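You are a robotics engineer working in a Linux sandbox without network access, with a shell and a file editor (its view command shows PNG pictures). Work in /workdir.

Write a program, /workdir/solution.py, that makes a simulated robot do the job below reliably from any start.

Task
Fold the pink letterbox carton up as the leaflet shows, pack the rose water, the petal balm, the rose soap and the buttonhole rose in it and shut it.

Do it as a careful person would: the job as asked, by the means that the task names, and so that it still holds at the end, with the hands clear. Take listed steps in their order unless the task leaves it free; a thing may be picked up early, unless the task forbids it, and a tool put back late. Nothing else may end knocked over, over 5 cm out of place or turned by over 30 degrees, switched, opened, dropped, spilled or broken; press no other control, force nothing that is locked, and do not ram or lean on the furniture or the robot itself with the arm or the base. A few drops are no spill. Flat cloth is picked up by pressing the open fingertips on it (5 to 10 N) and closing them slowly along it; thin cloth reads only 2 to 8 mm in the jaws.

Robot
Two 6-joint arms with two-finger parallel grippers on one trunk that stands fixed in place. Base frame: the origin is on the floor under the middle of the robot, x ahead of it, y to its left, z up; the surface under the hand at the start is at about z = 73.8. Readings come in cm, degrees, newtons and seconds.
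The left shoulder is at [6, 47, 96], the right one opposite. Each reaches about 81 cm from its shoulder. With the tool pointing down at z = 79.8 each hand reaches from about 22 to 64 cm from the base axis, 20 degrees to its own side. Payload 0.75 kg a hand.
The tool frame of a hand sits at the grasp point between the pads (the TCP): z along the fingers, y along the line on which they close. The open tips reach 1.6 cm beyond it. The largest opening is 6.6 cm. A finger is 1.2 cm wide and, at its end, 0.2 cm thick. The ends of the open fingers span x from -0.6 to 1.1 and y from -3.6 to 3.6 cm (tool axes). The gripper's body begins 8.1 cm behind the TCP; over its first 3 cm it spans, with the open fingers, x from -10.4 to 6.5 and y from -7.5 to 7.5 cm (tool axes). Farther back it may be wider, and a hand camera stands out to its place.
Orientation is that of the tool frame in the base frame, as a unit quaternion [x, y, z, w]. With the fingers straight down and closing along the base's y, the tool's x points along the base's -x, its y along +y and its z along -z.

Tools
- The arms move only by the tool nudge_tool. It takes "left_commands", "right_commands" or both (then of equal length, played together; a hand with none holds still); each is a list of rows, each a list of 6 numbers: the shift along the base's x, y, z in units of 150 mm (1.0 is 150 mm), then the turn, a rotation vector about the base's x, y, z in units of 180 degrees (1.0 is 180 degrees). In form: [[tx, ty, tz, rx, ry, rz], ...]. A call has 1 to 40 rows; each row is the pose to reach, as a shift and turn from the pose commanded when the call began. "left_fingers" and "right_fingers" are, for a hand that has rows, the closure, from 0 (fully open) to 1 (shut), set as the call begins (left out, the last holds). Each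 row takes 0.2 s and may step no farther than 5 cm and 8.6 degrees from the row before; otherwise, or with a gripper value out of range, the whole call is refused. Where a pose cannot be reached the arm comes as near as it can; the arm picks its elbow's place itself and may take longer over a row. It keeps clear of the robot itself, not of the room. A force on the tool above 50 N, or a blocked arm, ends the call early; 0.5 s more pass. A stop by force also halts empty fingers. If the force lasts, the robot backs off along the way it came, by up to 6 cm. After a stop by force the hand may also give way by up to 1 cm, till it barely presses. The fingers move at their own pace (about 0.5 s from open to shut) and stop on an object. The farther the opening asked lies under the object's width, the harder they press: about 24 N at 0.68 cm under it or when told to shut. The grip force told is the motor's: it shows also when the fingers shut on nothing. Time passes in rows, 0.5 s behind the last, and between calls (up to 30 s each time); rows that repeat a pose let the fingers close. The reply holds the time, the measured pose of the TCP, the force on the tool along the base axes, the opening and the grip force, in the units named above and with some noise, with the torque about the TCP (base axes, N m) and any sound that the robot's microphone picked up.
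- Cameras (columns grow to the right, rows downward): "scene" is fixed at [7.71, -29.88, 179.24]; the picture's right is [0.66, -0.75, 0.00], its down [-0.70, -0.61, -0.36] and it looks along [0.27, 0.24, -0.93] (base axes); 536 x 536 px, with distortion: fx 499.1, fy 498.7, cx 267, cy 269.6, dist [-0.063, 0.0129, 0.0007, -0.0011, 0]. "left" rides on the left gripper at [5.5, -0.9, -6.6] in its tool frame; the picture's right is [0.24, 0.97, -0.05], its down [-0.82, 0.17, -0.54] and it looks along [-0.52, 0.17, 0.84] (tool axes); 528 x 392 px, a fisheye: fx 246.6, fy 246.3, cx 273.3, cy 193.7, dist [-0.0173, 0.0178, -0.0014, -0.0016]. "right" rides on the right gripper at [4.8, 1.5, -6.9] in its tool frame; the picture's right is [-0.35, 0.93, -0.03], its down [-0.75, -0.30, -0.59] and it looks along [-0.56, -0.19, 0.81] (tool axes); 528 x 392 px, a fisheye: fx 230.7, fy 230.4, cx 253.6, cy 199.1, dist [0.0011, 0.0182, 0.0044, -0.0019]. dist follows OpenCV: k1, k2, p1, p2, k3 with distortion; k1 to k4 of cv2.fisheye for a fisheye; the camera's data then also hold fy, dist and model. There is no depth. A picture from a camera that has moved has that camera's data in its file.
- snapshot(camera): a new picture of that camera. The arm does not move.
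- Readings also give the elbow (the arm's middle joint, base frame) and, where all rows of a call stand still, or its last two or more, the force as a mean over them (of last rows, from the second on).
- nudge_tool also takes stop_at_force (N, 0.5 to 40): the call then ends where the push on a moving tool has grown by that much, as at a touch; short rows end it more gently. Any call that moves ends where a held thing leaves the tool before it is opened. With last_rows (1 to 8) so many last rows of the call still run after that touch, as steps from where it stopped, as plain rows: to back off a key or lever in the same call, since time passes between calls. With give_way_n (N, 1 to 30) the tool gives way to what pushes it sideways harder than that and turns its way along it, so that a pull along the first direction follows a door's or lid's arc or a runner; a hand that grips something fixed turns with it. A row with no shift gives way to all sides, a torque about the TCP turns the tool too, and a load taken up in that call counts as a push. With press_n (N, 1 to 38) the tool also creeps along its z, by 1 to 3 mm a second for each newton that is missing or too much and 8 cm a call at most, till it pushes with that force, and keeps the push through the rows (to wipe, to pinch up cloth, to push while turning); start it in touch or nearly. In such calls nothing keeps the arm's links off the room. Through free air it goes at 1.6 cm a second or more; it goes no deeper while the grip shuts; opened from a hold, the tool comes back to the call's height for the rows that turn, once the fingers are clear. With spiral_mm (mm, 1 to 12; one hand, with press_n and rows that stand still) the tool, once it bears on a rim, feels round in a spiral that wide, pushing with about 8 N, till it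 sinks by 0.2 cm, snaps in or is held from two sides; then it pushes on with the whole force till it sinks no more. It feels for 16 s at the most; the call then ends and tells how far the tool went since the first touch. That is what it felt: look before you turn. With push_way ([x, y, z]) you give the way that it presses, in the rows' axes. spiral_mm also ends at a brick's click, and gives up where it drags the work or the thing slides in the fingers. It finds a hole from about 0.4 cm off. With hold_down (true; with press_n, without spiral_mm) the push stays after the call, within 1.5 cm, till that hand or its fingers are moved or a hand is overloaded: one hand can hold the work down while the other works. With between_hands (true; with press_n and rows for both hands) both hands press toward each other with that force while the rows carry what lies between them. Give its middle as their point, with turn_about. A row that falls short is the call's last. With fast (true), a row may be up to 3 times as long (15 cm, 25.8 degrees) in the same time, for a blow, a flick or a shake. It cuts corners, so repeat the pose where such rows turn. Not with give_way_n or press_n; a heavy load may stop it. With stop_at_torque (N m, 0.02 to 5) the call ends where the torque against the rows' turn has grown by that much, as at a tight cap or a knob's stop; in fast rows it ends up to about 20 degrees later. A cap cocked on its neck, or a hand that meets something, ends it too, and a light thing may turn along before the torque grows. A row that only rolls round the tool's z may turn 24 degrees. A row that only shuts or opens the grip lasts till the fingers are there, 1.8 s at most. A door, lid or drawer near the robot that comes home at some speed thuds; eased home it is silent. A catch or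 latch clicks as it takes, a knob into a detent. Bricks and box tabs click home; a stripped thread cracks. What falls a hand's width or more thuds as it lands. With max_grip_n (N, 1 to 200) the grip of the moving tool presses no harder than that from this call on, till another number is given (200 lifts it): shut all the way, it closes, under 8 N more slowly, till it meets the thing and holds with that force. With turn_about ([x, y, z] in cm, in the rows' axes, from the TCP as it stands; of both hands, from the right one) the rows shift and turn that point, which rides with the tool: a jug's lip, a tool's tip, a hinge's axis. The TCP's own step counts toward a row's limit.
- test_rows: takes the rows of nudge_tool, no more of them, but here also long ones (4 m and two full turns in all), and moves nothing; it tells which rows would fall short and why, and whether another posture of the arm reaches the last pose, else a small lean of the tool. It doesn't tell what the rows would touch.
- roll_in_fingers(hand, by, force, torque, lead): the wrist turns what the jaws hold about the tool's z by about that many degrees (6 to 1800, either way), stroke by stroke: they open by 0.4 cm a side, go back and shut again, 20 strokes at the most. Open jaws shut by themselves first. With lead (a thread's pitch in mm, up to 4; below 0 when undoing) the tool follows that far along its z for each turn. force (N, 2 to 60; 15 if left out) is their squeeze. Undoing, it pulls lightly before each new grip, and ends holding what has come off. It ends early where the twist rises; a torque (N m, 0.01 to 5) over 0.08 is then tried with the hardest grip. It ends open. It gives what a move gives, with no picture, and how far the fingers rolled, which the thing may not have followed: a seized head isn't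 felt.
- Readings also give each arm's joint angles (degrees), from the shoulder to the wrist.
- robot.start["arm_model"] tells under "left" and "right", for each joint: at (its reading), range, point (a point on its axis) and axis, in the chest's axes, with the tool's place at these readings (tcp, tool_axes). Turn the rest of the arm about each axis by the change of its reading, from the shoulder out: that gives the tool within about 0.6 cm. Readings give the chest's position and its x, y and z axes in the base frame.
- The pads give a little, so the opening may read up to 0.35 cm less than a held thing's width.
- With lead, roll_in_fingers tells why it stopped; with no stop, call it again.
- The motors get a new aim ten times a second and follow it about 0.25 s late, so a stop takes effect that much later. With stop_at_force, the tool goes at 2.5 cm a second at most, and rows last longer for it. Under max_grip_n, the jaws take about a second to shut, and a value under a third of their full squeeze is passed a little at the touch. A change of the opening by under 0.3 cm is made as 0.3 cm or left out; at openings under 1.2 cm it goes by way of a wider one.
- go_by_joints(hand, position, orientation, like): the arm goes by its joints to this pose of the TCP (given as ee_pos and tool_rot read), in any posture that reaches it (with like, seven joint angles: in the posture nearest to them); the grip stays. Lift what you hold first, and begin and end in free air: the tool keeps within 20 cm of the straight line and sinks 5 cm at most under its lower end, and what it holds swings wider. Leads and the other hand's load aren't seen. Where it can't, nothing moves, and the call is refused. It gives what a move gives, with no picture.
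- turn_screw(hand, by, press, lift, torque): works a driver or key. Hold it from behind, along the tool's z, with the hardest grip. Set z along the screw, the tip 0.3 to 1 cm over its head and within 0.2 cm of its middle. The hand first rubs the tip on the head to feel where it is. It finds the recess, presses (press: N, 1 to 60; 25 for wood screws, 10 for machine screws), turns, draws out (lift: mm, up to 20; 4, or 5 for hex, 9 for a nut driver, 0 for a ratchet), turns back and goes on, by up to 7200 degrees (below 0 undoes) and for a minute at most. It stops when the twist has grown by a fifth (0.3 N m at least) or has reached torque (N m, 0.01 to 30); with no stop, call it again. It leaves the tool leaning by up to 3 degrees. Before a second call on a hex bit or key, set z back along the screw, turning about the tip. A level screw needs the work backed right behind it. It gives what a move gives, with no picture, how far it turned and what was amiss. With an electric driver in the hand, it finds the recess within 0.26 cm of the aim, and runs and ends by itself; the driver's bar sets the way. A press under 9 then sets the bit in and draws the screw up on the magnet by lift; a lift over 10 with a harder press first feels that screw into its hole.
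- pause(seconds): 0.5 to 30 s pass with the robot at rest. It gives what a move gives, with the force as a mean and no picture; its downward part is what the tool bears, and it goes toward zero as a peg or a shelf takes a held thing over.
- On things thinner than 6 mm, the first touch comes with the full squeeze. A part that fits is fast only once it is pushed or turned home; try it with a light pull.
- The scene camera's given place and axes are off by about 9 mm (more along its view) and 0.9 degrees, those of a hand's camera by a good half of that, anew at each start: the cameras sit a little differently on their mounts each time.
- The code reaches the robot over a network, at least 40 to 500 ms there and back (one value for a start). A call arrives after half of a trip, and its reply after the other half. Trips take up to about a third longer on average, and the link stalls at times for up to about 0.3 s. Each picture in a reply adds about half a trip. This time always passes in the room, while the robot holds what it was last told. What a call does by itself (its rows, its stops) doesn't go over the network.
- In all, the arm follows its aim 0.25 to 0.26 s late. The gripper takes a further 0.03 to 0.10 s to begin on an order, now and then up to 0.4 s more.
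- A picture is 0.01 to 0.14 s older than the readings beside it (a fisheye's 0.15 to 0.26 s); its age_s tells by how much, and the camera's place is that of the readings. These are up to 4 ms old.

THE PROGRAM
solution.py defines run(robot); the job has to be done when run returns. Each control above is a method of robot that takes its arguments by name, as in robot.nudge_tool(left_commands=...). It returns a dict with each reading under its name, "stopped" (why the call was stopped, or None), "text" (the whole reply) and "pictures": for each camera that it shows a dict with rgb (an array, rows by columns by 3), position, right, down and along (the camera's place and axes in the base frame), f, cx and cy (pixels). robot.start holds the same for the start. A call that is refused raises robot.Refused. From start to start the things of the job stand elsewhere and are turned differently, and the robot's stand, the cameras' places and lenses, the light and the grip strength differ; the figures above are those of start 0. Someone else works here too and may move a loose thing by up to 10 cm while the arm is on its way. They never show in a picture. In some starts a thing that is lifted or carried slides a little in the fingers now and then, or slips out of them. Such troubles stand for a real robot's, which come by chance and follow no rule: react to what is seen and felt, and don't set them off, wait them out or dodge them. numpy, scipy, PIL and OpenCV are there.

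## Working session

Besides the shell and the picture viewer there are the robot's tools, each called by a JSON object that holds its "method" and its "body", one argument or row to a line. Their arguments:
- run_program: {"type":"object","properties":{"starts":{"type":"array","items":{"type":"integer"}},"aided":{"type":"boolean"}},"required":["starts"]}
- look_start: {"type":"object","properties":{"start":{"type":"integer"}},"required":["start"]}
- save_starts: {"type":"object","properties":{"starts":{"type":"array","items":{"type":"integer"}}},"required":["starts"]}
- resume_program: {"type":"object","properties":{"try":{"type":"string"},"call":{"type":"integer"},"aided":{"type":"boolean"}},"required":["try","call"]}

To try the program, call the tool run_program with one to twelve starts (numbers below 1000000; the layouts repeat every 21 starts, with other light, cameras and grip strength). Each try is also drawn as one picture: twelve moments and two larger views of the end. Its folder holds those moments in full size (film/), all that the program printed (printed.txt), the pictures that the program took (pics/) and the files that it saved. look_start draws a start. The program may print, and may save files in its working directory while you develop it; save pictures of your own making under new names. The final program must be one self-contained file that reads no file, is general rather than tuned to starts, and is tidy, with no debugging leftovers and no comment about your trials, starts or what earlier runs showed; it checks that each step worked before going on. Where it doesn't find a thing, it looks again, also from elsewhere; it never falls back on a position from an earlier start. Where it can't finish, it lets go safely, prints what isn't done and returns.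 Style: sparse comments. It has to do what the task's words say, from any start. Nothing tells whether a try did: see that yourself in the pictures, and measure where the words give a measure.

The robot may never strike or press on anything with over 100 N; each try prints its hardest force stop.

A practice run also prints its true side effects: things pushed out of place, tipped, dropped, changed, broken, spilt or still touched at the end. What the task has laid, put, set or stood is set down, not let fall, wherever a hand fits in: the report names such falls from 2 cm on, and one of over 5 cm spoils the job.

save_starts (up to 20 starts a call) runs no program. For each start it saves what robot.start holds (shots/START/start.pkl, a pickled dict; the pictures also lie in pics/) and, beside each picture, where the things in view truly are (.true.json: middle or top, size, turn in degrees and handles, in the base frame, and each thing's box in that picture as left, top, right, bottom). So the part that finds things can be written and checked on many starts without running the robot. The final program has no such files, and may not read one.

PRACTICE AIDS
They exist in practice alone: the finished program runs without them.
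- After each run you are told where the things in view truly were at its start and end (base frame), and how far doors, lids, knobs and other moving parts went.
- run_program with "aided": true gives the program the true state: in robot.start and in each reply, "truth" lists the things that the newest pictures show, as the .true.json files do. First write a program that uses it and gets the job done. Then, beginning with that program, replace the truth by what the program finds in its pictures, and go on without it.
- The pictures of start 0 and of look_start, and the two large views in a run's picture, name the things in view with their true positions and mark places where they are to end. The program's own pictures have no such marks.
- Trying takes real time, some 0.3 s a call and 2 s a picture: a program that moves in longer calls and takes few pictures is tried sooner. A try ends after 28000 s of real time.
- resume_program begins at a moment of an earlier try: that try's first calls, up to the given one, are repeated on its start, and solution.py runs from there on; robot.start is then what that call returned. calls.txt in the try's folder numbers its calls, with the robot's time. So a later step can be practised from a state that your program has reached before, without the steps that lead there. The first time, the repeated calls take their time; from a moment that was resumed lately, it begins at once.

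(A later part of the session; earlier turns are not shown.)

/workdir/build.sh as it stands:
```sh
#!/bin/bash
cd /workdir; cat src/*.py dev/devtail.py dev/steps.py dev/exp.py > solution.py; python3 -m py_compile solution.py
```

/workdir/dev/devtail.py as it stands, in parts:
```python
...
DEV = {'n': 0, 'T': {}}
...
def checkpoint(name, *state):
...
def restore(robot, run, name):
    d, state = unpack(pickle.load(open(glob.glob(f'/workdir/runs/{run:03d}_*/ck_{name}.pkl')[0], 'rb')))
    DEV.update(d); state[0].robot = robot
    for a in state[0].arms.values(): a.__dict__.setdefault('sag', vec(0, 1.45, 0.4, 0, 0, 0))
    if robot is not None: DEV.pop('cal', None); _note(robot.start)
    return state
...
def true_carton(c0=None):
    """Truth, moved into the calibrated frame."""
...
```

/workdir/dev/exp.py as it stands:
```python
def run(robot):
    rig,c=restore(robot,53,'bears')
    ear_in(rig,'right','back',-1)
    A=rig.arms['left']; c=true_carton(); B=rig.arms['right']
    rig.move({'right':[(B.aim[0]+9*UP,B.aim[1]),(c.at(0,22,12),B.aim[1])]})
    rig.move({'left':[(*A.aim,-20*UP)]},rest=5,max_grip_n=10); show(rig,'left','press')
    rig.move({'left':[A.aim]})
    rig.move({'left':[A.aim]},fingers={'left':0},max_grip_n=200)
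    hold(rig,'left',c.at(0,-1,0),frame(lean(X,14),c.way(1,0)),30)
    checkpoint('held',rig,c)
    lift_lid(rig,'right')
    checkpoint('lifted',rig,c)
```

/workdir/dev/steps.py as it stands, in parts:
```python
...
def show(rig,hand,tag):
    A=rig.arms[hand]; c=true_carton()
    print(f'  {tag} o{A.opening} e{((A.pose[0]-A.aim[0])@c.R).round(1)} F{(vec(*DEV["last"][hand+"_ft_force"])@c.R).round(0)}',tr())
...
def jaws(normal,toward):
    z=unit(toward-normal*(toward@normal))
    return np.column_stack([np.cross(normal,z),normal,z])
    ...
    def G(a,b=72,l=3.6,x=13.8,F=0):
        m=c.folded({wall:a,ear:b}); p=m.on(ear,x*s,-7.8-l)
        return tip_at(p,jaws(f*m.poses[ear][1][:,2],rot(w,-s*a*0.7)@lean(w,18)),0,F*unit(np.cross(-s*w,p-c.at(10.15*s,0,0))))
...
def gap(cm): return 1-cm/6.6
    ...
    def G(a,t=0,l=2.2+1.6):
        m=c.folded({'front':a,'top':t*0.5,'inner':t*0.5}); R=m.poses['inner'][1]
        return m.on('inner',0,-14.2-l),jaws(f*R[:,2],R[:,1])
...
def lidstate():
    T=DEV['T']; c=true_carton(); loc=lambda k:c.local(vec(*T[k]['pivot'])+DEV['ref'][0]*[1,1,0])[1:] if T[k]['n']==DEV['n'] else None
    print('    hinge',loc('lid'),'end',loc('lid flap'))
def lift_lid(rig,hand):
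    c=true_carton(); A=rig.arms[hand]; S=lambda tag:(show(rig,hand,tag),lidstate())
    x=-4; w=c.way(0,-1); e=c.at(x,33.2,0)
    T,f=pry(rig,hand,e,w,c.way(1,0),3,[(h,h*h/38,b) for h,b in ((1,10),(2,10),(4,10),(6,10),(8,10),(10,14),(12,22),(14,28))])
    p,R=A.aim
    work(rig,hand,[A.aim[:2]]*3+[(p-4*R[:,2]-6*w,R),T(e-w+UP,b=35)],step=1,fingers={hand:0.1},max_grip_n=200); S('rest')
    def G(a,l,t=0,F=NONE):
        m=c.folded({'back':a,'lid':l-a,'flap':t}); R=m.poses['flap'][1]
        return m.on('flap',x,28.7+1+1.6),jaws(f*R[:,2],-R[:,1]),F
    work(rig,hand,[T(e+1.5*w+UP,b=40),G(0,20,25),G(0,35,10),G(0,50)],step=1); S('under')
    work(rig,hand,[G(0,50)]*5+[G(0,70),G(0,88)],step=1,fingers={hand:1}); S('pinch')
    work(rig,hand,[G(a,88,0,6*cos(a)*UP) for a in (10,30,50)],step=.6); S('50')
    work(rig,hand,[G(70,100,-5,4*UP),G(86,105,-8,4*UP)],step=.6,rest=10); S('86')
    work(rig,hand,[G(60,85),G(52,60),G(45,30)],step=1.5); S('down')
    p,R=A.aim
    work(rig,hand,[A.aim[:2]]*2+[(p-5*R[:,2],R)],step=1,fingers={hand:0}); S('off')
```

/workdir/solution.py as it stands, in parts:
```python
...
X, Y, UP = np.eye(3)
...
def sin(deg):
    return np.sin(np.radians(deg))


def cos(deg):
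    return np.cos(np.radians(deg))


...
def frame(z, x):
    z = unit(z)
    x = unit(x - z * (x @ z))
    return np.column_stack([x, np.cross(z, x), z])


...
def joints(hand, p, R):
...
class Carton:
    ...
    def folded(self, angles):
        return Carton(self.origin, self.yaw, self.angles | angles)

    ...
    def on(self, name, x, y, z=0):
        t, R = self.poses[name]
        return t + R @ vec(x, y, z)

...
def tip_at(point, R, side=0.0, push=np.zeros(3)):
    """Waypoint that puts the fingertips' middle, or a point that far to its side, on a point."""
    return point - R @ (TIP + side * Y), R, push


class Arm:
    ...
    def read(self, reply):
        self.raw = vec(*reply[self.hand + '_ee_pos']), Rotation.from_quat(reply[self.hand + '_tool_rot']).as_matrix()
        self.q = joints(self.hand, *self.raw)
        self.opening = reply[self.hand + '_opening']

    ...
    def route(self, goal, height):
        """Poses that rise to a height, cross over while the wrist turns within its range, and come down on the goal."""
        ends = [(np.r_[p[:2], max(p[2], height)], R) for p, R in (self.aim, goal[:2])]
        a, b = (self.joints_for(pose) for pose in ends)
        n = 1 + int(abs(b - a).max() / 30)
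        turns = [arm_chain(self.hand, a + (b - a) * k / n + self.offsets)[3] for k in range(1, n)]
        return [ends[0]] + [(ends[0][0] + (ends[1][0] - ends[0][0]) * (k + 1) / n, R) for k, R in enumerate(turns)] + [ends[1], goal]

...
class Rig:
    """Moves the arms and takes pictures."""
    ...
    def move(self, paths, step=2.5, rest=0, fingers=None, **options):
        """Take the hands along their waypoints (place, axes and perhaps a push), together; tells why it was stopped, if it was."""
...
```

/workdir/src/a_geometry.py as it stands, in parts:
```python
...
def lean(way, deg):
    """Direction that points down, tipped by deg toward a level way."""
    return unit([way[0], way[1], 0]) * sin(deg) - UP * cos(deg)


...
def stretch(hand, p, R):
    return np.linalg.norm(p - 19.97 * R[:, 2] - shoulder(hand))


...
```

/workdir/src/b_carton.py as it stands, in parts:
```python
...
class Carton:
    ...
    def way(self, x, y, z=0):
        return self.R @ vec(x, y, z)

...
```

{"method": "resume_program", "body": {
  "try": "053_start14",
  "call": 124,
  "aided": true
}}

```text
start 14: the program ran to its end; ended at 391 s after 21 calls; force stops 0; side effects: giftbox is still touched; picture: runs/054_start14/film.png
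truly, at the start (base frame, cm): pink letterbox carton middle [42.5, 0.4, 74.3], turned -178.0 degrees; rose water middle [43.6, 39.8, 75.5], turned 146.0 degrees; pink letterbox carton inside top [42.5, 0.3, 74.5], turned -178.0 degrees; petal balm middle [62.7, 25.8, 75.4], turned -16.0 degrees; rose soap middle [39.6, -45.1, 75.3], turned 66.0 degrees; buttonhole rose middle [39.2, -37.1, 76.2], turned 78.0 degrees; pink letterbox carton right front ear middle [29.3, 10.7, 74.3], turned to -0.0 degrees (shut 90.0, open 0.0); pink letterbox carton front wall middle [42.1, 11.2, 74.3], turned to -0.0 degrees (shut 90.0, open 0.0); pink letterbox carton wall top middle [42.0, 14.2, 74.3], turned to -0.0 degrees (shut 90.0, open 0.0); pink letterbox carton right side middle [29.7, 0.0, 74.3], turned to 0.0 degrees (shut 90.0, open 0.0); pink letterbox carton inner wall middle [41.9, 17.2, 74.3], turned to -0.0 degrees (shut 90.0, open 0.0); pink letterbox carton right back ear middle [30.1, -10.8, 74.3], turned to 0.0 degrees (shut 90.0, open 0.0); pink letterbox carton right lid wing middle [31.5, -21.4, 74.3], turned to 0.0 degrees (shut 90.0, open 0.0); pink letterbox carton back wall middle [42.9, -10.4, 74.3], turned to -0.0 degrees (shut 90.0, open 0.0); pink letterbox carton lid middle [43.2, -20.7, 74.3], turned to 0.0 degrees (shut 90.0, open 0.0); pink letterbox carton left front ear middle [54.9, 11.6, 74.3], turned to -0.0 degrees (shut 90.0, open 0.0)
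truly, at the end (base frame, cm): pink letterbox carton middle [42.6, 0.3, 74.3], turned -178.0 degrees; rose water middle [43.6, 39.8, 75.5], turned 146.0 degrees; pink letterbox carton inside top [42.6, 0.1, 74.5], turned -178.0 degrees; petal balm middle [62.7, 25.8, 75.4], turned -16.0 degrees; rose soap middle [39.6, -45.1, 75.3], turned 66.0 degrees; buttonhole rose middle [39.2, -37.1, 76.2], turned 78.0 degrees; pink letterbox carton inner wall middle [42.3, 7.7, 77.2], turned to 99.3 degrees (shut 90.0, open 0.0); pink letterbox carton front wall middle [42.3, 8.4, 77.0], turned to 89.6 degrees (shut 90.0, open 0.0); pink letterbox carton wall top middle [42.3, 8.1, 79.7], turned to 79.8 degrees (shut 90.0, open 0.0); pink letterbox carton lid flap middle [43.5, -25.6, 88.1], turned to -0.4 degrees (shut 90.0, open 0.0); pink letterbox carton right front ear middle [35.1, 7.8, 77.1], turned to 89.6 degrees (shut 90.0, open 0.0); pink letterbox carton left front ear middle [49.6, 8.4, 77.1], turned to 89.6 degrees (shut 90.0, open 0.0); pink letterbox carton right side middle [32.4, -0.1, 77.0], turned to 88.8 degrees (shut 90.0, open 0.0); pink letterbox carton left side middle [52.8, 0.6, 77.0], turned to 88.8 degrees (shut 90.0, open 0.0); pink letterbox carton right back ear middle [35.6, -8.0, 77.1], turned to 86.3 degrees (shut 90.0, open 0.0); pink letterbox carton left back ear middle [50.2, -7.0, 77.1], turned to 96.2 degrees (shut 90.0, open 0.0)
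truly, parts that move: pink letterbox carton right front ear turns from 90 (shut) to 0 (open) degrees: -0 at the start, -0 to 89.8 on the way, 89.6 at the end; pink letterbox carton front wall turns from 90 (shut) to 0 (open) degrees: -0 at the start, -0 to 90 on the way, 89.6 at the end; pink letterbox carton wall top turns from 90 (shut) to 0 (open) degrees: -0 at the start, -0 to 97.2 on the way, 79.8 at the end; pink letterbox carton right side turns from 90 (shut) to 0 (open) degrees: 0 at the start, 0 to 90.1 on the way, 88.8 at the end; pink letterbox carton inner wall turns from 90 (shut) to 0 (open) degrees: -0 at the start, -0 to 109.3 on the way, 99.3 at the end; pink letterbox carton right back ear turns from 90 (shut) to 0 (open) degrees: 0 at the start, -22.4 to 150.8 on the way, 86.3 at the end; pink letterbox carton right lid wing turns from 90 (shut) to 0 (open) degrees: 0 at the start, 0 to 0 on the way, 0 at the end; pink letterbox carton back wall turns from 90 (shut) to 0 (open) degrees: -0 at the start, -0.1 to 49.9 on the way, 48.2 at the end
  25 o3.0 e[ 0.   0.1 -0.3] F[-14.  -9.  -5.] [126] c42.8,0.8 y-177 inner=101 be-=74
  90 o3.0 e[ 0.1  0.1 -0.2] F[12.  9.  2.] [127] c42.8,0.8 y-177 be-=124
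  140 o3.0 e[ 0.2  0.2 -0.2] F[15. 12.  2.] [128] c42.8,0.8 y-177 be-=168
  off o3.0 e[-0.1 -0.  -0.3] F[-13.  -9.  -5.] [129] c42.8,0.8 y-177 be-=108
  !! 130 {'heard': 'click, click'}
  press o0.91 e[ 0.3 -0.4 -0.8] F[-7.  7. 20.] [131] c42.6,1.1 y-177 
CHECKPOINT held call 135
  lift o1.73 e[-0.1 -0.4  0.8] F[-1.  3. -2.] [138] c42.7,0.4 y-177 inner=99 be-=96 flap=4
  rest o5.95 e[ 0.1  0.1 -0.1] F[2. 1. 2.] [139] c42.7,0.4 y-177 flap=1
    hinge None end [28.49  2.75]
  under o5.95 e[-0.2  0.1  0.2] F[-0.  1. -6.] [140] c42.7,0.4 y-177 lid=32
    hinge [13.38  0.75] end [25.29 10.35]
  pinch o0.19 e[-0.1  0.1  0.1] F[10.  8.  1.] [141] c42.7,0.4 y-177 lid=82
    hinge [13.4   0.55] end [14.3  15.75]
  50 o0.19 e[-0.1  0.1 -0.3] F[ 13.  11. -10.] [142] c42.7,0.4 y-177 back=50 lid=37
    hinge [11.59  4.15] end [12.39 19.45]
  86 o0.24 e[ 1.7  5.6 -1.4] F[-2. 10. -3.] [143] c41.4,-0.4 y175 back=48 lid=53 flap=-3
    hinge [11.7   4.05] end [ 8.89 19.05]
  down o0.19 e[ 0.1 -0.2 -0.2] F[-1. -3. -0.] [144] c42.6,0.3 y-178 lid=19 flap=-7
    hinge [13.17  1.85] end [25.18 11.35]
  off o6.6 e[-0.1  0.   0.2] F[ 2. -1. -5.] [145] c42.6,0.3 y-178 flap=-0
    hinge None end [24.28 12.35]
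CHECKPOINT lifted call 145
```

```bash
cd /workdir && python3 -c "
import sys; sys.path.insert(0,'/workdir/dev'); from lib import *
for n,name,last,arms,T in log(54):
    if n in (142,143,144):
        print(n,{k:v for k,v in last.items() if 'reach' in k or 'angles' in k or 'ee_pos' in k or 'ft_force' in k or 'stop' in k})
        for h in arms: print(h,arms[h][0][0],arms[h][1][0],stretch(h,*arms[h][1]))
"
```

```text
142 {'stopped': None, 'left_ee_pos': [42.22, 2.03, 76.3], 'left_ft_force': [1.2, -2.9, 37.8], 'left_joint angles': [54.1, 53.5, 0.0, 62.7, -10.5, 55.3, 63.9], 'right_ee_pos': [47.51, -12.33, 95.85], 'right_ft_force': [-12.1, -12.1, -9.9], 'right_joint angles': [39.4, 41.8, 0.0, 45.5, 1.3, 93.6, 39.4]}
left [40.8   3.72 72.06] [42.86  2.43 76.32] 54.888008189614325
right [ 47.47 -11.99  97.34] [ 47.53 -11.11  96.29] 58.10712766276151
143 {'stopped': None, 'left_ee_pos': [41.35, 1.28, 76.33], 'left_ft_force': [0.0, -12.0, 38.8], 'left_joint angles': [55.1, 53.4, 0.0, 62.7, -9.9, 55.0, 63.6], 'right_ee_pos': [44.93, -9.76, 95.59], 'right_ft_force': [1.5, -10.2, -3.0], 'right_joint angles': [46.1, 47.3, 0.0, 36.2, -6.5, 102.4, 48.1]}
left [40.8   3.72 72.06] [42.86  2.43 76.32] 54.888008189614325
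right [43.35 -8.34 96.21] [47.14 -3.2  96.99] 65.21477422326997
144 {'stopped': None, 'left_ee_pos': [42.03, 1.87, 76.31], 'left_ft_force': [1.7, -6.2, 37.1], 'left_joint angles': [54.3, 53.4, 0.0, 62.9, -10.5, 55.1, 64.0], 'right_ee_pos': [47.74, -26.5, 87.13], 'right_ft_force': [0.5, 3.1, -0.1], 'right_joint angles': [4.1, 33.6, 0.0, 100.3, 67.9, 70.4, -37.0]}
left [40.8   3.72 72.06] [42.86  2.43 76.32] 54.888008189614325
right [ 47.9  -26.76  87.55] [ 48.29 -26.27  87.06] 43.30627094185431
```

```bash
cd /workdir && python3 - <<'E'
s=open('dev/steps.py').read()
s=s.replace("m.on('flap',x,28.7+1+1.6)","m.on('flap',x if l<40 and a==0 else 6,28.7+1+1.6)")
s=s.replace("[G(70,100,-5,4*UP),G(86,105,-8,4*UP)]","[G(70,100,-10,5*UP),G(86,108,-18,8*UP)]")
s=s.replace("[G(60,85),G(52,60),G(45,30)]","[G(60,90),G(48,70),G(45,60)]")
s+='''def wing(rig,hand,s,back=48,slope=58):
    c=true_carton().folded({'back':back,'lid':slope-back}); A=rig.arms[hand]; S=lambda tag:show(rig,hand,tag)
    u,along,v=(c.poses['lid'][1]*[s,1,1]).T
    def W(a,b,y,roll,tilt=0):
        out=cos(roll)*u+sin(roll)*v
        return tip_at(c.on('lid',s*(9.7+a),y,b),frame(-cos(tilt)*along-sin(tilt)*out,-out))
    P=lambda b,y=25.2:W(3.1*cos(b),3.1*sin(b),y,b,15)
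    rig.move({hand:A.route(W(6,0,36,0,15),0)+[W(4,0,30,0,15),P(0)]},fingers={hand:0},step=2); S('at'); lidstate()
    rig.move({hand:[P(0)]*4+[P(b) for b in range(20,121,20)]},fingers={hand:1},step=1,rest=10); S('120')
    rig.move({hand:[P(100),P(75)]},step=1)
    rig.move({hand:[P(75),P(75,29.5),W(6,2,29.5,110)]},fingers={hand:gap(1.5)}); S('off'); lidstate()
    rig.move({hand:[W(6,-.5,28,140),W(4,-.5,24.8,140),W(1.1,-.5,24.8,140)]},fingers={hand:0},step=1.5)
    rig.move({hand:[W(.3,1.6,24.8,150),W(-1,1.8,24.8,165),W(-2.3,1.8,24.8,180)]},fingers={hand:gap(4)},step=.8); S('sweep')
    rig.move({hand:[W(-3,.8,24.8,180)]},fingers={hand:gap(2.5)},step=.8); S('sweep')
    rig.move({hand:[W(-3,.2,24.8,180)]},fingers={hand:1},rest=20); S('squeeze')
    rig.move({hand:[W(-3,.2,24.8,180),W(-3,.2,30,180),W(3,0,31,180),W(3,0,37,180)]},fingers={hand:gap(2.5)},step=1.5); S('off'); lidstate()
'''
open('dev/steps.py','w').write(s)
open('dev/exp.py','w').write('''def run(robot):
    rig,c=restore(robot,54,'held')
    lift_lid(rig,'right')
    checkpoint('lifted',rig,c)
    for s in (1,-1): wing(rig,'right',s)
    checkpoint('wings',rig,c)
''')
s=open('dev/devtail.py').read()
s+='''_send = Rig.send
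def _devsend(self, wanted, **kw):
    for h, poses in wanted.items():
        q = np.array([joints(h, *p) for p in poses]); far = max(stretch(h, *p) for p in poses)
        jump = abs(np.diff(q, axis=0)).max() if len(q) > 1 else 0
        if far > 59.4 or q[:, 4].min() < 12 or q[:, 4].max() > 124 or abs(q[:, 5]).max() > 172 or jump > 40 or q[:, 1].max() > 69.5:
            print(f'  LIMIT {DEV["n"] + 1} {h} reach {far:.1f} lo {q.min(0).round()} hi {q.max(0).round()}')
    why = _send(self, wanted, **kw)
    if why: print('  WHY', DEV['n'], why[:110])
    return why
Rig.send = _devsend
class Dummy:
    """Stands in for the robot in dry runs."""
    start = {}
    def __getattr__(self, name):
        return lambda **kw: {'stopped': None}
'''
open('dev/devtail.py','w').write(s)
open('dry.sh','w').write('''#!/bin/bash
cd /workdir; ./build.sh; mkdir -p /tmp/dry; cd /tmp/dry; python3 -c "
exec(open('/workdir/solution.py').read()); run(Dummy())" | grep -E "LIMIT|CHECK"
''')
E
chmod +x dry.sh; ./dry.sh
```

```text
CHECKPOINT lifted call 145
  LIMIT 146 right reach 40.7 lo [  23.  -27.  107.   26.   22. -173.] hi [ 42.   0. 136.  44.  64.   9.]
  LIMIT 148 right reach 43.9 lo [  37.   -3.   98.   13.   22. -173.] hi [ 46.  17. 135.  44.  64. -36.]
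  LIMIT 157 right reach 60.6 lo [ 12. -13.  13.  34.  65.   4.] hi [ 23.  68. 119.  37. 115.  22.]
  LIMIT 158 right reach 60.6 lo [ 19.  30.  13.  14.  62. -94.] hi [ 30.  68.  72.  35. 106.  20.]
  LIMIT 164 right reach 50.5 lo [  23.   30.   78.   35.   62. -173.] hi [  23.   31.   80.   35.   63. -172.]
  LIMIT 165 right reach 49.7 lo [  22.   30.   81.   35.   62. -174.] hi [  22.   30.   81.   35.   62. -174.]
  LIMIT 166 right reach 56.7 lo [  13.   25.   52.   31.   62. -174.] hi [  22.   39.   81.   35.   87. -168.]
CHECKPOINT wings call 166
```

```bash
cd /workdir && sed -i 's/A.route(W(6,0,36,0,15),0)/A.route(W(3,0,35,0,10),0)/' dev/steps.py && ./build.sh
```

```text
(no output)
```

{"method": "resume_program", "body": {
  "try": "054_start14",
  "call": 135,
  "aided": true
}}

```text
start 14: the program ran to its end; ended at 467 s after 31 calls; force stops 0; side effects: giftbox is still touched; picture: runs/055_start14/film.png
truly, at the start (base frame, cm): pink letterbox carton middle [42.5, 0.4, 74.3], turned -178.0 degrees; rose water middle [43.6, 39.8, 75.5], turned 146.0 degrees; pink letterbox carton inside top [42.5, 0.3, 74.5], turned -178.0 degrees; petal balm middle [62.7, 25.8, 75.4], turned -16.0 degrees; rose soap middle [39.6, -45.1, 75.3], turned 66.0 degrees; buttonhole rose middle [39.2, -37.1, 76.2], turned 78.0 degrees; pink letterbox carton right front ear middle [29.3, 10.7, 74.3], turned to -0.0 degrees (shut 90.0, open 0.0); pink letterbox carton front wall middle [42.1, 11.2, 74.3], turned to -0.0 degrees (shut 90.0, open 0.0); pink letterbox carton wall top middle [42.0, 14.2, 74.3], turned to -0.0 degrees (shut 90.0, open 0.0); pink letterbox carton right side middle [29.7, 0.0, 74.3], turned to 0.0 degrees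 (shut 90.0, open 0.0); pink letterbox carton inner wall middle [41.9, 17.2, 74.3], turned to -0.0 degrees (shut 90.0, open 0.0); pink letterbox carton right back ear middle [30.1, -10.8, 74.3], turned to 0.0 degrees (shut 90.0, open 0.0); pink letterbox carton right lid wing middle [31.5, -21.4, 74.3], turned to 0.0 degrees (shut 90.0, open 0.0); pink letterbox carton back wall middle [42.9, -10.4, 74.3], turned to -0.0 degrees (shut 90.0, open 0.0); pink letterbox carton lid middle [43.2, -20.7, 74.3], turned to 0.0 degrees (shut 90.0, open 0.0); pink letterbox carton left front ear middle [54.9, 11.6, 74.3], turned to -0.0 degrees (shut 90.0, open 0.0)
truly, at the end (base frame, cm): pink letterbox carton middle [42.8, 0.6, 74.3], turned -177.0 degrees; rose water middle [43.6, 39.8, 75.5], turned 146.0 degrees; pink letterbox carton inside top [42.8, 0.4, 74.5], turned -177.0 degrees; petal balm middle [62.7, 25.8, 75.4], turned -16.0 degrees; rose soap middle [39.6, -45.1, 75.3], turned 66.0 degrees; buttonhole rose middle [39.2, -37.1, 76.2], turned 78.0 degrees; pink letterbox carton inner wall middle [42.4, 8.0, 77.2], turned to 99.2 degrees (shut 90.0, open 0.0); pink letterbox carton front wall middle [42.3, 8.7, 77.0], turned to 89.6 degrees (shut 90.0, open 0.0); pink letterbox carton wall top middle [42.4, 8.4, 79.7], turned to 79.9 degrees (shut 90.0, open 0.0); pink letterbox carton right side middle [32.6, -0.1, 77.0], turned to 88.8 degrees (shut 90.0, open 0.0); pink letterbox carton left side middle [53.0, 1.2, 77.0], turned to 88.8 degrees (shut 90.0, open 0.0); pink letterbox carton left back ear middle [50.6, -6.5, 77.1], turned to 96.2 degrees (shut 90.0, open 0.0); pink letterbox carton right back ear middle [36.1, -7.9, 77.1], turned to 86.3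 degrees (shut 90.0, open 0.0); pink letterbox carton back wall middle [43.5, -9.9, 75.7], turned to 30.7 degrees (shut 90.0, open 0.0); pink letterbox carton lid flap middle [44.5, -26.6, 86.8], turned to -2.6 degrees (shut 90.0, open 0.0); pink letterbox carton left lid wing middle [54.4, -17.0, 83.1], turned to 69.2 degrees (shut 90.0, open 0.0)
truly, parts that move: pink letterbox carton right front ear turns from 90 (shut) to 0 (open) degrees: -0 at the start, -0 to -0 on the way, -0 at the end; pink letterbox carton front wall turns from 90 (shut) to 0 (open) degrees: -0 at the start, -0 to 90 on the way, 89.6 at the end; pink letterbox carton wall top turns from 90 (shut) to 0 (open) degrees: -0 at the start, -0 to 80 on the way, 79.9 at the end; pink letterbox carton right side turns from 90 (shut) to 0 (open) degrees: 0 at the start, 0 to 88.8 on the way, 88.8 at the end; pink letterbox carton inner wall turns from 90 (shut) to 0 (open) degrees: -0 at the start, -0 to 101.5 on the way, 99.2 at the end; pink letterbox carton right back ear turns from 90 (shut) to 0 (open) degrees: 0 at the start, 0 to 86.3 on the way, 86.3 at the end; pink letterbox carton right lid wing turns from 90 (shut) to 0 (open) degrees: 0 at the start, 0 to 172 on the way, 172 at the end; pink letterbox carton back wall turns from 90 (shut) to 0 (open) degrees: -0 at the start, -0.1 to 85.6 on the way, 30.7 at the end
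 -9.] [144] c42.6,0.3 y-178 back=45 lid=14 flap=0
    hinge [11.83  3.85] end [19.63 17.05]
  off o6.6 e[0.  0.  0.5] F[-0. -0. -6.] [145] c42.6,0.3 y-178 back=37
    hinge None end [19.33 16.95]
CHECKPOINT lifted call 145
  LIMIT 146 right reach 40.7 lo [  23.  -18.  107.   32.   22. -173.] hi [ 42.   0. 136.  44.  64.   9.]
  at o6.6 e[-0.1 -0.   0.3] F[4. 4. 2.] [147] c42.6,0.3 y-178 
    hinge None end None
  LIMIT 148 right reach 43.9 lo [  37.   -3.   98.   13.   22. -173.] hi [ 46.  17. 135.  44.  64. -36.]
  120 o0.19 e[0.1 0.  0. ] F[ 9.  5. -0.] [149] c42.6,0.4 y-178 lid=23 wing+=119
  off o1.49 e[-0.1 -0.   0.7] F[-6. -5. -0.] [151] c42.7,0.4 y-178 wing+=64
    hinge None end None
  sweep o4.01 e[ 0.4 -0.1  0. ] F[10.  3. -1.] [153] c42.7,0.4 y-177 lid=31 wing+=128
  sweep o2.52 e[ 0.3 -0.3  0.2] F[9. 1. 2.] [154] c42.8,0.4 y-177 lid=34 wing+=144
  squeeze o0.74 e[0.  0.1 0.1] F[-0. -0.  4.] [155] c42.8,0.4 y-177 wing+=172
  off o2.62 e[0.1 0.  0.6] F[-0. -1. -6.] [156] c42.8,0.4 y-177 back=35
    hinge None end [20.07 16.35]
  LIMIT 157 right reach 60.6 lo [ 14. -13.  13.  33.  65.   4.] hi [ 23.  68. 119.  36. 110.  21.]
  at o6.6 e[ 2.4  0.9 -0.5] F[8. 3. 1.] [157] c42.8,0.4 y-177 
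    hinge None end [20.07 16.35]
  LIMIT 158 right reach 60.6 lo [ 19.  31.  13.  14.  63. -95.] hi [ 30.  68.  71.  35. 106.  20.]
  120 o0.19 e[-1.   1.5 -0.5] F[-20.  -4.  -3.] [159] c42.7,0.5 y-177 back=66 wing-=116 lid=-15 flap=-7
  LIMIT 161 right reach 59.9 lo [ 19.  46.  29.  18.  87. -92.] hi [ 27.  55.  37.  31.  94. -50.]
  off o1.49 e[ 0.6  0.3 -0.2] F[-1. -1.  2.] [161] c42.8,0.6 y-176 back=32 wing-=64 lid=-10 flap=-3
    hinge None end None
  LIMIT 162 right reach 59.6 lo [  17.   39.   32.   31.   69. -133.] hi [ 21.  51.  65.  33.  87. -99.]
  sweep o3.98 e[-0.5  0.4  0.4] F[-13.  -2.  -0.] [163] c42.8,0.6 y-176 back=21 wing-=131 lid=19
  LIMIT 164 right reach 51.1 lo [  23.   31.   76.   34.   63. -174.] hi [  23.   32.   78.   35.   64. -173.]
  sweep o2.47 e[-0.1  0.1  0.1] F[-13.  -4.  -2.] [164] c42.8,0.6 y-176 wing-=69 lid=4
  LIMIT 165 right reach 50.3 lo [  22.   31.   79.   35.   63. -175.] hi [  22.   31.   79.   35.   63. -175.]
  squeeze o0.0 e[-0.1  0.1  0.1] F[-12.  -3.  -1.] [165] c42.8,0.6 y-177 
  LIMIT 166 right reach 57.3 lo [  13.   26.   49.   31.   63. -175.] hi [  22.   41.   79.   35.   88. -168.]
  off o2.5 e[-0.  0.  0.] F[ 0. -0. -4.] [166] c42.8,0.6 y-177 back=31
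    hinge None end [25.41 11.35]
CHECKPOINT wings call 166
```

```bash
cd /workdir && python3 - <<'E'
s=open('dev/steps.py').read()
s=s.replace("def wing(rig,hand,s,back=48,slope=58):","def wing(rig,hand,s,back=36,slope=52):")
s=s.replace("y,b,15)","y,b,8+b/12)").replace("W(3,0,35,0,10)","W(4,0,35,0,8)").replace("W(4,0,30,0,15)","W(4,0,30,0,8)")
s+='''def flap(rig,hand):
    c=true_carton(); A=rig.arms[hand]; S=lambda tag:(show(rig,hand,tag),lidstate())
    w=c.way(0,-1); RR=lambda b:frame(lean(w,b),c.way(1,0)); f=np.sign(RR(0)[:,1]@w)
    def G(a,l,t=0,d=2.6):
        m=c.folded({'back':a,'lid':l-a,'flap':t}); R=m.poses['flap'][1]
        return m.on('flap',0,28.7+d),jaws(f*R[:,2],-R[:,1])
    def F(t,b,P=0): return tip_at(c.folded({'back':35,'lid':-45,'flap':t}).on('flap',0,28.7+3.5,-.14),RR(b),-f*2.75,-P*UP)
    rig.move({hand:A.route(G(36,52,0,10),0)+[G(36,52),G(36,30,10),G(40,8,32)]},fingers={hand:0},step=2); S('low')
    rig.move({hand:[G(40,8,32)]*4+[G(40,3,60),G(38,-3,90),G(36,-8,118)]},fingers={hand:1},step=1); S('118')
    rig.move({hand:[A.aim,F(110,-25),F(130,-21)]},fingers={hand:gap(5.5)},step=.7); S('130')
    rig.move({hand:[F(150,-11),F(170,0,3)]},step=.7,rest=20); S('170')
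    rig.move({hand:[F(150,-11),F(120,-15),F(80,-10),(F(70,0)[0]+c.way(0,2,10),RR(0))]},step=1.5); S('off')
'''
open('dev/steps.py','w').write(s)
open('dev/exp.py','w').write('''def run(robot):
    rig,c=restore(robot,55,'lifted')
    for s in (1,-1): wing(rig,'right',s)
    checkpoint('wings',rig,c)
    flap(rig,'right')
    checkpoint('flap',rig,c)
''')
E
./dry.sh
```

```text
  LIMIT 146 right reach 40.7 lo [ 20. -18. 107.  32.  32.   9.] hi [ 32.   1. 139.  66.  64. 174.]
  LIMIT 148 right reach 42.2 lo [  32.   -2.  103.   25.   30. -176.] hi [ 39.  16. 136.  66.  62. 175.]
  LIMIT 163 right reach 51.9 lo [  18.   31.   73.   41.   61. -177.] hi [ 20.  37.  82.  43.  65. 178.]
  LIMIT 164 right reach 48.8 lo [ 19.  30.  84.  44.  60. 176.] hi [ 19.  31.  85.  44.  61. 177.]
  LIMIT 165 right reach 48.1 lo [ 18.  31.  86.  44.  60. 175.] hi [ 18.  31.  86.  44.  60. 175.]
  LIMIT 166 right reach 54.9 lo [   8.   25.   61.   38.   60. -180.] hi [ 18.  39.  86.  44.  83. 179.]
CHECKPOINT wings call 166
  LIMIT 167 right reach 54.9 lo [   4.    9.   61.   38.   59. -178.] hi [ 17.  33. 110.  64.  83.  -6.]
CHECKPOINT flap call 172
```

{"method": "resume_program", "body": {
  "try": "055_start14",
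  "call": 145,
  "aided": true
}}

```text
start 14: the program ran to its end; ended at 462 s after 26 calls; force stops 0; side effects: none; picture: runs/056_start14/film.png
truly, at the start (base frame, cm): pink letterbox carton middle [42.5, 0.4, 74.3], turned -178.0 degrees; rose water middle [43.6, 39.8, 75.5], turned 146.0 degrees; pink letterbox carton inside top [42.5, 0.3, 74.5], turned -178.0 degrees; petal balm middle [62.7, 25.8, 75.4], turned -16.0 degrees; rose soap middle [39.6, -45.1, 75.3], turned 66.0 degrees; buttonhole rose middle [39.2, -37.1, 76.2], turned 78.0 degrees; pink letterbox carton right front ear middle [29.3, 10.7, 74.3], turned to -0.0 degrees (shut 90.0, open 0.0); pink letterbox carton front wall middle [42.1, 11.2, 74.3], turned to -0.0 degrees (shut 90.0, open 0.0); pink letterbox carton wall top middle [42.0, 14.2, 74.3], turned to -0.0 degrees (shut 90.0, open 0.0); pink letterbox carton right side middle [29.7, 0.0, 74.3], turned to 0.0 degrees (shut 90.0, open 0.0); pink letterbox carton inner wall middle [41.9, 17.2, 74.3], turned to -0.0 degrees (shut 90.0, open 0.0); pink letterbox carton right back ear middle [30.1, -10.8, 74.3], turned to 0.0 degrees (shut 90.0, open 0.0); pink letterbox carton right lid wing middle [31.5, -21.4, 74.3], turned to 0.0 degrees (shut 90.0, open 0.0); pink letterbox carton back wall middle [42.9, -10.4, 74.3], turned to -0.0 degrees (shut 90.0, open 0.0); pink letterbox carton lid middle [43.2, -20.7, 74.3], turned to 0.0 degrees (shut 90.0, open 0.0); pink letterbox carton left front ear middle [54.9, 11.6, 74.3], turned to -0.0 degrees (shut 90.0, open 0.0)
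truly, at the end (base frame, cm): pink letterbox carton middle [44.4, 4.3, 74.3], turned -166.0 degrees; rose water middle [43.6, 39.8, 75.5], turned 146.0 degrees; pink letterbox carton inside top [44.4, 4.1, 74.5], turned -166.0 degrees; petal balm middle [62.7, 25.8, 75.4], turned -16.0 degrees; rose soap middle [39.6, -45.1, 75.3], turned 66.0 degrees; buttonhole rose middle [39.2, -37.1, 76.2], turned 78.0 degrees; pink letterbox carton lid flap middle [50.7, -21.2, 86.5], turned to 46.1 degrees (shut 90.0, open 0.0); pink letterbox carton right back ear middle [39.2, -5.3, 77.1], turned to 85.6 degrees (shut 90.0, open 0.0); pink letterbox carton right side middle [34.5, 1.8, 77.0], turned to 88.8 degrees (shut 90.0, open 0.0); pink letterbox carton inner wall middle [42.6, 11.5, 77.2], turned to 99.2 degrees (shut 90.0, open 0.0); pink letterbox carton wall top middle [42.5, 11.9, 79.7], turned to 79.9 degrees (shut 90.0, open 0.0); pink letterbox carton back wall middle [47.0, -6.1, 75.0], turned to 15.3 degrees (shut 90.0, open 0.0); pink letterbox carton front wall middle [42.4, 12.2, 77.0], turned to 89.6 degrees (shut 90.0, open 0.0); pink letterbox carton left back ear middle [53.3, -1.3, 77.1], turned to 95.6 degrees (shut 90.0, open 0.0); pink letterbox carton right front ear middle [35.4, 10.1, 77.1], turned to 89.6 degrees (shut 90.0, open 0.0); pink letterbox carton left side middle [54.3, 6.7, 77.0], turned to 88.8 degrees (shut 90.0, open 0.0)
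truly, parts that move: pink letterbox carton right front ear turns from 90 (shut) to 0 (open) degrees: -0 at the start, -0 to 89.6 on the way, 89.6 at the end; pink letterbox carton front wall turns from 90 (shut) to 0 (open) degrees: -0 at the start, -0 to 89.6 on the way, 89.6 at the end; pink letterbox carton wall top turns from 90 (shut) to 0 (open) degrees: -0 at the start, -0 to 79.9 on the way, 79.9 at the end; pink letterbox carton right side turns from 90 (shut) to 0 (open) degrees: 0 at the start, 0 to 88.8 on the way, 88.8 at the end; pink letterbox carton inner wall turns from 90 (shut) to 0 (open) degrees: -0 at the start, -0 to 99.3 on the way, 99.2 at the end; pink letterbox carton right back ear turns from 90 (shut) to 0 (open) degrees: 0 at the start, 0 to 86.3 on the way, 85.6 at the end; pink letterbox carton right lid wing turns from 90 (shut) to 0 (open) degrees: 0 at the start, -0.1 to 32.6 on the way, 10.4 at the end; pink letterbox carton back wall turns from 90 (shut) to 0 (open) degrees: -0 at the start, -0 to 85.6 on the way, 15.3 at the end
WHY 160 joint 6 at its end (1 is at the shoulder)
  off o1.49 e[0. 0. 0.] F[ 1.  2. -4.] [160] c49.1,4.1 y-177 back=30 lid=24 flap=-2
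    hinge [12.74  2.75] end [21.85 15.05]
  LIMIT 161 right reach 57.1 lo [  14.   26.   50.   38.   50. -177.] hi [  18.   49.   91.   48.   77. -135.]
  !! 161 {'right hand out of reach, approached as far as the arm can': 'row 1 (row 1: joint 6 at its end (1 is at the shoulder); short by 0.9 cm and 3.0 degrees)'}
  WHY 161 joint 6 at its end (1 is at the shoulder)
  LIMIT 162 right reach 52.3 lo [  19.   25.   72.   41.   49. -179.] hi [ 20.  39.  92.  49.  66. 178.]
  !! 162 {'right hand out of reach, approached as far as the arm can': 'row 2 (row 2: joint 6 at its end (1 is at the shoulder); short by 0.7 cm and 5.0 degrees)'}
  WHY 162 joint 6 at its end (1 is at the shoulder)
  sweep o3.98 e[0. 0. 0.] F[9. 2. 0.] [162] c49.1,4.1 y-177 
  LIMIT 163 right reach 48.9 lo [ 19.  25.  84.  43.  51. 176.] hi [ 19.  33.  91.  48.  61. 176.]
  sweep o2.47 e[ 0.2 -0.1  1.5] F[10.  2. -0.] [163] c49.1,4.1 y-177 lid=26
  LIMIT 164 right reach 48.4 lo [ 18.  33.  85.  44.  60. 175.] hi [ 18.  33.  85.  44.  60. 175.]
  squeeze o0.22 e[ 0.2 -0.2  1.4] F[-3.  1.  3.] [164] c47.9,4.3 y-172 tilt9 back=27 lid=31 flap=1
  LIMIT 165 right reach 55.2 lo [   8.   26.   60.   38.   60. -180.] hi [ 18.  39.  85.  44.  83. 179.]
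  !! 165 {'right hand out of reach, approached as far as the arm can': 'row 15 (row 15: joint 6 at its end (1 is at the shoulder); short by 1.2 cm and 1.0 degrees)'}
  WHY 165 joint 6 at its end (1 is at the shoulder)
  off o2.52 e[0. 0. 0.] F[ 0. -0. -5.] [165] c47.7,4.3 y-173 lid=26
    hinge [12.91  2.45] end [22.28 14.55]
CHECKPOINT wings call 165
  LIMIT 166 right reach 54.8 lo [  8.  26.  62.  39.  68. -30.] hi [ 19.  45.  84.  57.  82. 175.]
  low o6.6 e[ 0.2 -0.   1.3] F[-0.  1.  2.] [167] c47.8,4.1 y-173 tilt11 back=23 lid=22
    hinge [13.21  1.15] end [25.91  9.65]
  118 o0.19 e[ 0.2 -0.1  1.5] F[12.  5.  3.] [168] c44.4,4.7 y-166 tilt10 back=10 lid=10 flap=100
    hinge [13.3   0.25] end [28.46  2.75]
  130 o5.45 e[ 0.3 -0.1  1.7] F[ 0.  0. -1.] [169] c43.0,8.7 y-164 tilt11 lid=13 flap=48
    hinge [13.32  0.05] end [28.29  3.55]
  170 o5.45 e[ 0.4 -0.1  0.9] F[-15.  -5.  -3.] [170] c42.8,9.6 y-164 tilt11 lid=11
    hinge [13.32  0.05] end [28.29  3.15]
  off o5.45 e[ 0.3 -0.2  1.4] F[ 0. -1. -5.] [171] c44.4,4.3 y-166 back=15 lid=19 flap=46
    hinge [13.28  1.45] end [25.94 10.15]
CHECKPOINT flap call 171
```

```bash
cd /workdir && python3 - <<'E'
s=open('dev/steps.py').read()
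i=s.index('def wing'); j=s.index('def flap')
s=s[:i]+'''def wing(rig,hand,s,back=36,slope=52):
    c=true_carton().folded({'back':back,'lid':slope-back}); A=rig.arms[hand]; S=lambda tag:show(rig,hand,tag)
    u,along,v=(c.poses['lid'][1]*[s,1,1]).T; near=u[0]<0
    def W(a,b,y,roll,tilt=0 if near else 12):
        out=cos(roll)*u+sin(roll)*v
        return tip_at(c.on('lid',s*(9.7+a),y,b),frame(-cos(tilt)*along-sin(tilt)*out,out if near else -out))
    P=lambda b,y=25.2:W(3.1*cos(b),3.1*sin(b),y,b,8+b/12)
    rig.move({hand:A.route(W(4,0,35,0),0)+[W(4,0,30,0),P(0)]},fingers={hand:0},step=2); S('at')
    rig.move({hand:[P(0)]*4+[P(b) for b in range(20,121,20)]},fingers={hand:1},step=1,rest=10); S('120')
    rig.move({hand:[P(100),P(75)]},step=1)
    rig.move({hand:[P(75),P(75,29.5),W(4,1.5,30,40),W(5,0,29,-40)]},fingers={hand:gap(1.5)}); S('off'); lidstate()
    rig.move({hand:[W(5,-.5,28,-40),W(4,-.5,25,-40),W(1.1,-.5,25,-40)]},fingers={hand:0},step=1.5)
    rig.move({hand:[W(.3,1.6,25,-30),W(-1,1.8,25,-15),W(-2.3,1.8,25,0)]},fingers={hand:gap(4)},step=.8); S('sweep')
    rig.move({hand:[W(-2.9,.8,25,0)]},fingers={hand:gap(2.5)},step=.8)
    rig.move({hand:[W(-3,.2,25,0)]},fingers={hand:1},rest=20); S('squeeze')
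    rig.move({hand:[W(-3,.2,25,0),W(-3,.2,30,0),W(3,0,31,0),W(3,0,36,0)]},fingers={hand:gap(2.5)},step=1.5); S('off'); lidstate()
'''+s[j:]
open('dev/steps.py','w').write(s)
s=open('dev/devtail.py').read()
s=s.replace("    if why: print('  WHY', DEV['n'], why[:110])\n","    if why: print('  WHY', DEV['n'], why[:110])\n    if why and 'left the' not in why and not DEV.get('lenient'): raise SystemExit\n")
open('dev/devtail.py','w').write(s)
E
./dry.sh
```

```text
  LIMIT 157 right reach 60.1 lo [  9. -12.  25.  39.  62. -10.] hi [ 16.  58. 127.  45. 105.  12.]
  LIMIT 161 right reach 60.3 lo [ 10.  38.  22.  24.  79. -59.] hi [ 23.  62.  55.  46. 102.  45.]
CHECKPOINT wings call 167
CHECKPOINT flap call 172
```

```bash
cd /workdir && python3 - <<'E'
s=open('dev/steps.py').read()
s=s.replace("        out=cos(roll)*u+sin(roll)*v\n","        out=cos(roll)*u+sin(roll)*v; tilt*=a<3.9\n")
open('dev/steps.py','w').write(s)
E
./dry.sh
```

```text
CHECKPOINT wings call 167
CHECKPOINT flap call 172
```

{"method": "resume_program", "body": {
  "try": "055_start14",
  "call": 145,
  "aided": true
}}

```text
start 14: the program ran to its end; ended at 488 s after 27 calls; force stops 0; side effects: giftbox is still touched; picture: runs/057_start14/film.png
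truly, at the start (base frame, cm): pink letterbox carton middle [42.5, 0.4, 74.3], turned -178.0 degrees; rose water middle [43.6, 39.8, 75.5], turned 146.0 degrees; pink letterbox carton inside top [42.5, 0.3, 74.5], turned -178.0 degrees; petal balm middle [62.7, 25.8, 75.4], turned -16.0 degrees; rose soap middle [39.6, -45.1, 75.3], turned 66.0 degrees; buttonhole rose middle [39.2, -37.1, 76.2], turned 78.0 degrees; pink letterbox carton right front ear middle [29.3, 10.7, 74.3], turned to -0.0 degrees (shut 90.0, open 0.0); pink letterbox carton front wall middle [42.1, 11.2, 74.3], turned to -0.0 degrees (shut 90.0, open 0.0); pink letterbox carton wall top middle [42.0, 14.2, 74.3], turned to -0.0 degrees (shut 90.0, open 0.0); pink letterbox carton right side middle [29.7, 0.0, 74.3], turned to 0.0 degrees (shut 90.0, open 0.0); pink letterbox carton inner wall middle [41.9, 17.2, 74.3], turned to -0.0 degrees (shut 90.0, open 0.0); pink letterbox carton right back ear middle [30.1, -10.8, 74.3], turned to 0.0 degrees (shut 90.0, open 0.0); pink letterbox carton right lid wing middle [31.5, -21.4, 74.3], turned to 0.0 degrees (shut 90.0, open 0.0); pink letterbox carton back wall middle [42.9, -10.4, 74.3], turned to -0.0 degrees (shut 90.0, open 0.0); pink letterbox carton lid middle [43.2, -20.7, 74.3], turned to 0.0 degrees (shut 90.0, open 0.0); pink letterbox carton left front ear middle [54.9, 11.6, 74.3], turned to -0.0 degrees (shut 90.0, open 0.0)
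truly, at the end (base frame, cm): pink letterbox carton middle [43.3, 0.8, 74.3], turned -174.0 degrees; rose water middle [43.6, 39.8, 75.5], turned 146.0 degrees; pink letterbox carton inside top [43.3, 0.7, 74.5], turned -174.0 degrees; petal balm middle [62.7, 25.8, 75.4], turned -16.0 degrees; rose soap middle [39.6, -45.1, 75.3], turned 66.0 degrees; buttonhole rose middle [39.2, -37.1, 76.2], turned 78.0 degrees; pink letterbox carton inner wall middle [42.4, 8.3, 77.2], turned to 99.1 degrees (shut 90.0, open 0.0); pink letterbox carton wall top middle [42.4, 8.6, 79.7], turned to 80.0 degrees (shut 90.0, open 0.0); pink letterbox carton right side middle [33.1, -0.3, 77.0], turned to 88.8 degrees (shut 90.0, open 0.0); pink letterbox carton left front ear middle [49.6, 9.4, 77.1], turned to 89.6 degrees (shut 90.0, open 0.0); pink letterbox carton left side middle [53.4, 2.0, 77.0], turned to 88.8 degrees (shut 90.0, open 0.0); pink letterbox carton right back ear middle [36.9, -7.9, 77.1], turned to 86.3 degrees (shut 90.0, open 0.0); pink letterbox carton left back ear middle [51.3, -5.8, 77.1], turned to 96.2 degrees (shut 90.0, open 0.0); pink letterbox carton back wall middle [44.4, -9.9, 74.7], turned to 7.7 degrees (shut 90.0, open 0.0); pink letterbox carton lid flap middle [46.6, -29.9, 76.3], turned to -2.5 degrees (shut 90.0, open 0.0); pink letterbox carton lid middle [45.6, -20.1, 75.6], turned to -3.3 degrees (shut 90.0, open 0.0)
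truly, parts that move: pink letterbox carton right front ear turns from 90 (shut) to 0 (open) degrees: -0 at the start, -0 to 89.6 on the way, 89.6 at the end; pink letterbox carton front wall turns from 90 (shut) to 0 (open) degrees: -0 at the start, -0 to -0 on the way, -0 at the end; pink letterbox carton wall top turns from 90 (shut) to 0 (open) degrees: -0 at the start, -0 to 80 on the way, 80 at the end; pink letterbox carton right side turns from 90 (shut) to 0 (open) degrees: 0 at the start, 0 to 88.8 on the way, 88.8 at the end; pink letterbox carton inner wall turns from 90 (shut) to 0 (open) degrees: -0 at the start, -0 to 99.3 on the way, 99.1 at the end; pink letterbox carton right back ear turns from 90 (shut) to 0 (open) degrees: 0 at the start, 0 to 86.9 on the way, 86.3 at the end; pink letterbox carton right lid wing turns from 90 (shut) to 0 (open) degrees: 0 at the start, 0 to 172 on the way, 99.7 at the end; pink letterbox carton back wall turns from 90 (shut) to 0 (open) degrees: -0 at the start, -0 to 56.6 on the way, 7.7 at the end
  at o6.6 e[-0.1  0.   0.2] F[-2.  1.  4.] [146] c42.6,0.3 y-178 
  120 o0.19 e[ 0.1 -0.2  0.1] F[ 8.  3. -1.] [148] c42.6,0.3 y-178 lid=25 wing+=119
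  off o1.49 e[ 0.  -0.1  0.1] F[-2.  1.  3.] [151] c42.7,0.4 y-178 back=35 wing+=64
    hinge None end [20.18 16.35]
  sweep o4.01 e[ 0.5 -0.3 -0. ] F[13.  2.  1.] [153] c43.4,0.9 y-173 lid=32 wing+=113
  squeeze o0.36 e[-0.   0.3  0.1] F[1. 2. 5.] [155] c43.5,1.0 y-173 wing+=172
  off o2.47 e[0.  0.  0.6] F[-0. -1. -5.] [156] c43.5,1.0 y-173 back=28 wing+=100
    hinge None end [22.1  14.75]
  LIMIT 157 right reach 60.6 lo [ 11. -12.  13.  37.  62. -10.] hi [ 17.  70. 127.  45.  99.  14.]
  at o6.6 e[ 2.   0.5 -0.3] F[9. 0. 1.] [157] c43.5,1.0 y-173 
  LIMIT 158 right reach 60.6 lo [  17.   34.   13.   20.   61. -104.] hi [ 27.  70.  69.  39. 101.  13.]
  120 o0.19 e[-0.8  1.3 -0.3] F[-21.  -2.  -2.] [159] c43.3,0.9 y-174 back=55 wing-=117 lid=-7 flap=-7
  LIMIT 160 right reach 59.7 lo [ 24.  39.  31.  20.  65. -98.] hi [ 27.  57.  65.  24.  91. -57.]
  LIMIT 161 right reach 60.2 lo [ 14.  51.  23.  24.  89. -58.] hi [24. 62. 31. 38. 95. 50.]
  off o1.49 e[ 1.1  0.2 -0.3] F[1. 1. 2.] [162] c43.4,1.0 y-173 back=33 wing-=64 flap=-3
    hinge None end [24.6  12.45]
  LIMIT 163 right reach 60.0 lo [14. 56. 27. 38. 81. 41.] hi [17. 61. 38. 46. 90. 48.]
  sweep o4.03 e[-0.6  0.6  0.2] F[-23.  -2.   1.] [164] c43.3,0.9 y-174 back=19 wing-=132 lid=20
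  squeeze o0.0 e[-0.1  0.  -0. ] F[-16.  -4.  -2.] [166] c43.3,0.8 y-174 wing-=73 lid=8
  LIMIT 167 right reach 60.6 lo [10. 45. 13. 38. 87.  2.] hi [ 18.  67.  52.  41. 112.  14.]
  off o2.5 e[ 4.1  0.4 -1.4] F[ 1.  0. -4.] [167] c43.3,0.8 y-174 back=25
    hinge None end [25.75 10.65]
CHECKPOINT wings call 167
  LIMIT 168 right reach 60.6 lo [  4.  15.  13.  40.  64. -39.] hi [ 17.  61. 101.  60. 112.  14.]
  low o6.6 e[-0.   0.1  0.1] F[ 3. -1.  3.] [168] c43.3,0.8 y-174 back=13 lid=-6
    hinge [13.28  1.25] end [28.47  3.25]
  118 o0.0 e[ 0.  -0.1  0. ] F[9. 5. 3.] [169] c43.3,0.8 y-174 
    hinge [13.38  0.95] end [28.57  1.95]
  130 o5.5 e[ 0.1 -0.  -0.1] F[-7. -4. -4.] [170] c43.3,0.8 y-174 
    hinge [13.38  0.85] end [28.67  1.95]
  170 o5.5 e[ 0.   0.1 -0.2] F[-10.  -6.  -3.] [171] c43.3,0.8 y-174 back=7 lid=-3
    hinge [13.38  0.75] end [28.67  1.75]
  off o5.5 e[-0.  -0.1  0.2] F[ 1.  0. -4.] [172] c43.3,0.8 y-174 
    hinge [13.38  0.85] end [28.67  1.95]
CHECKPOINT flap call 172
```

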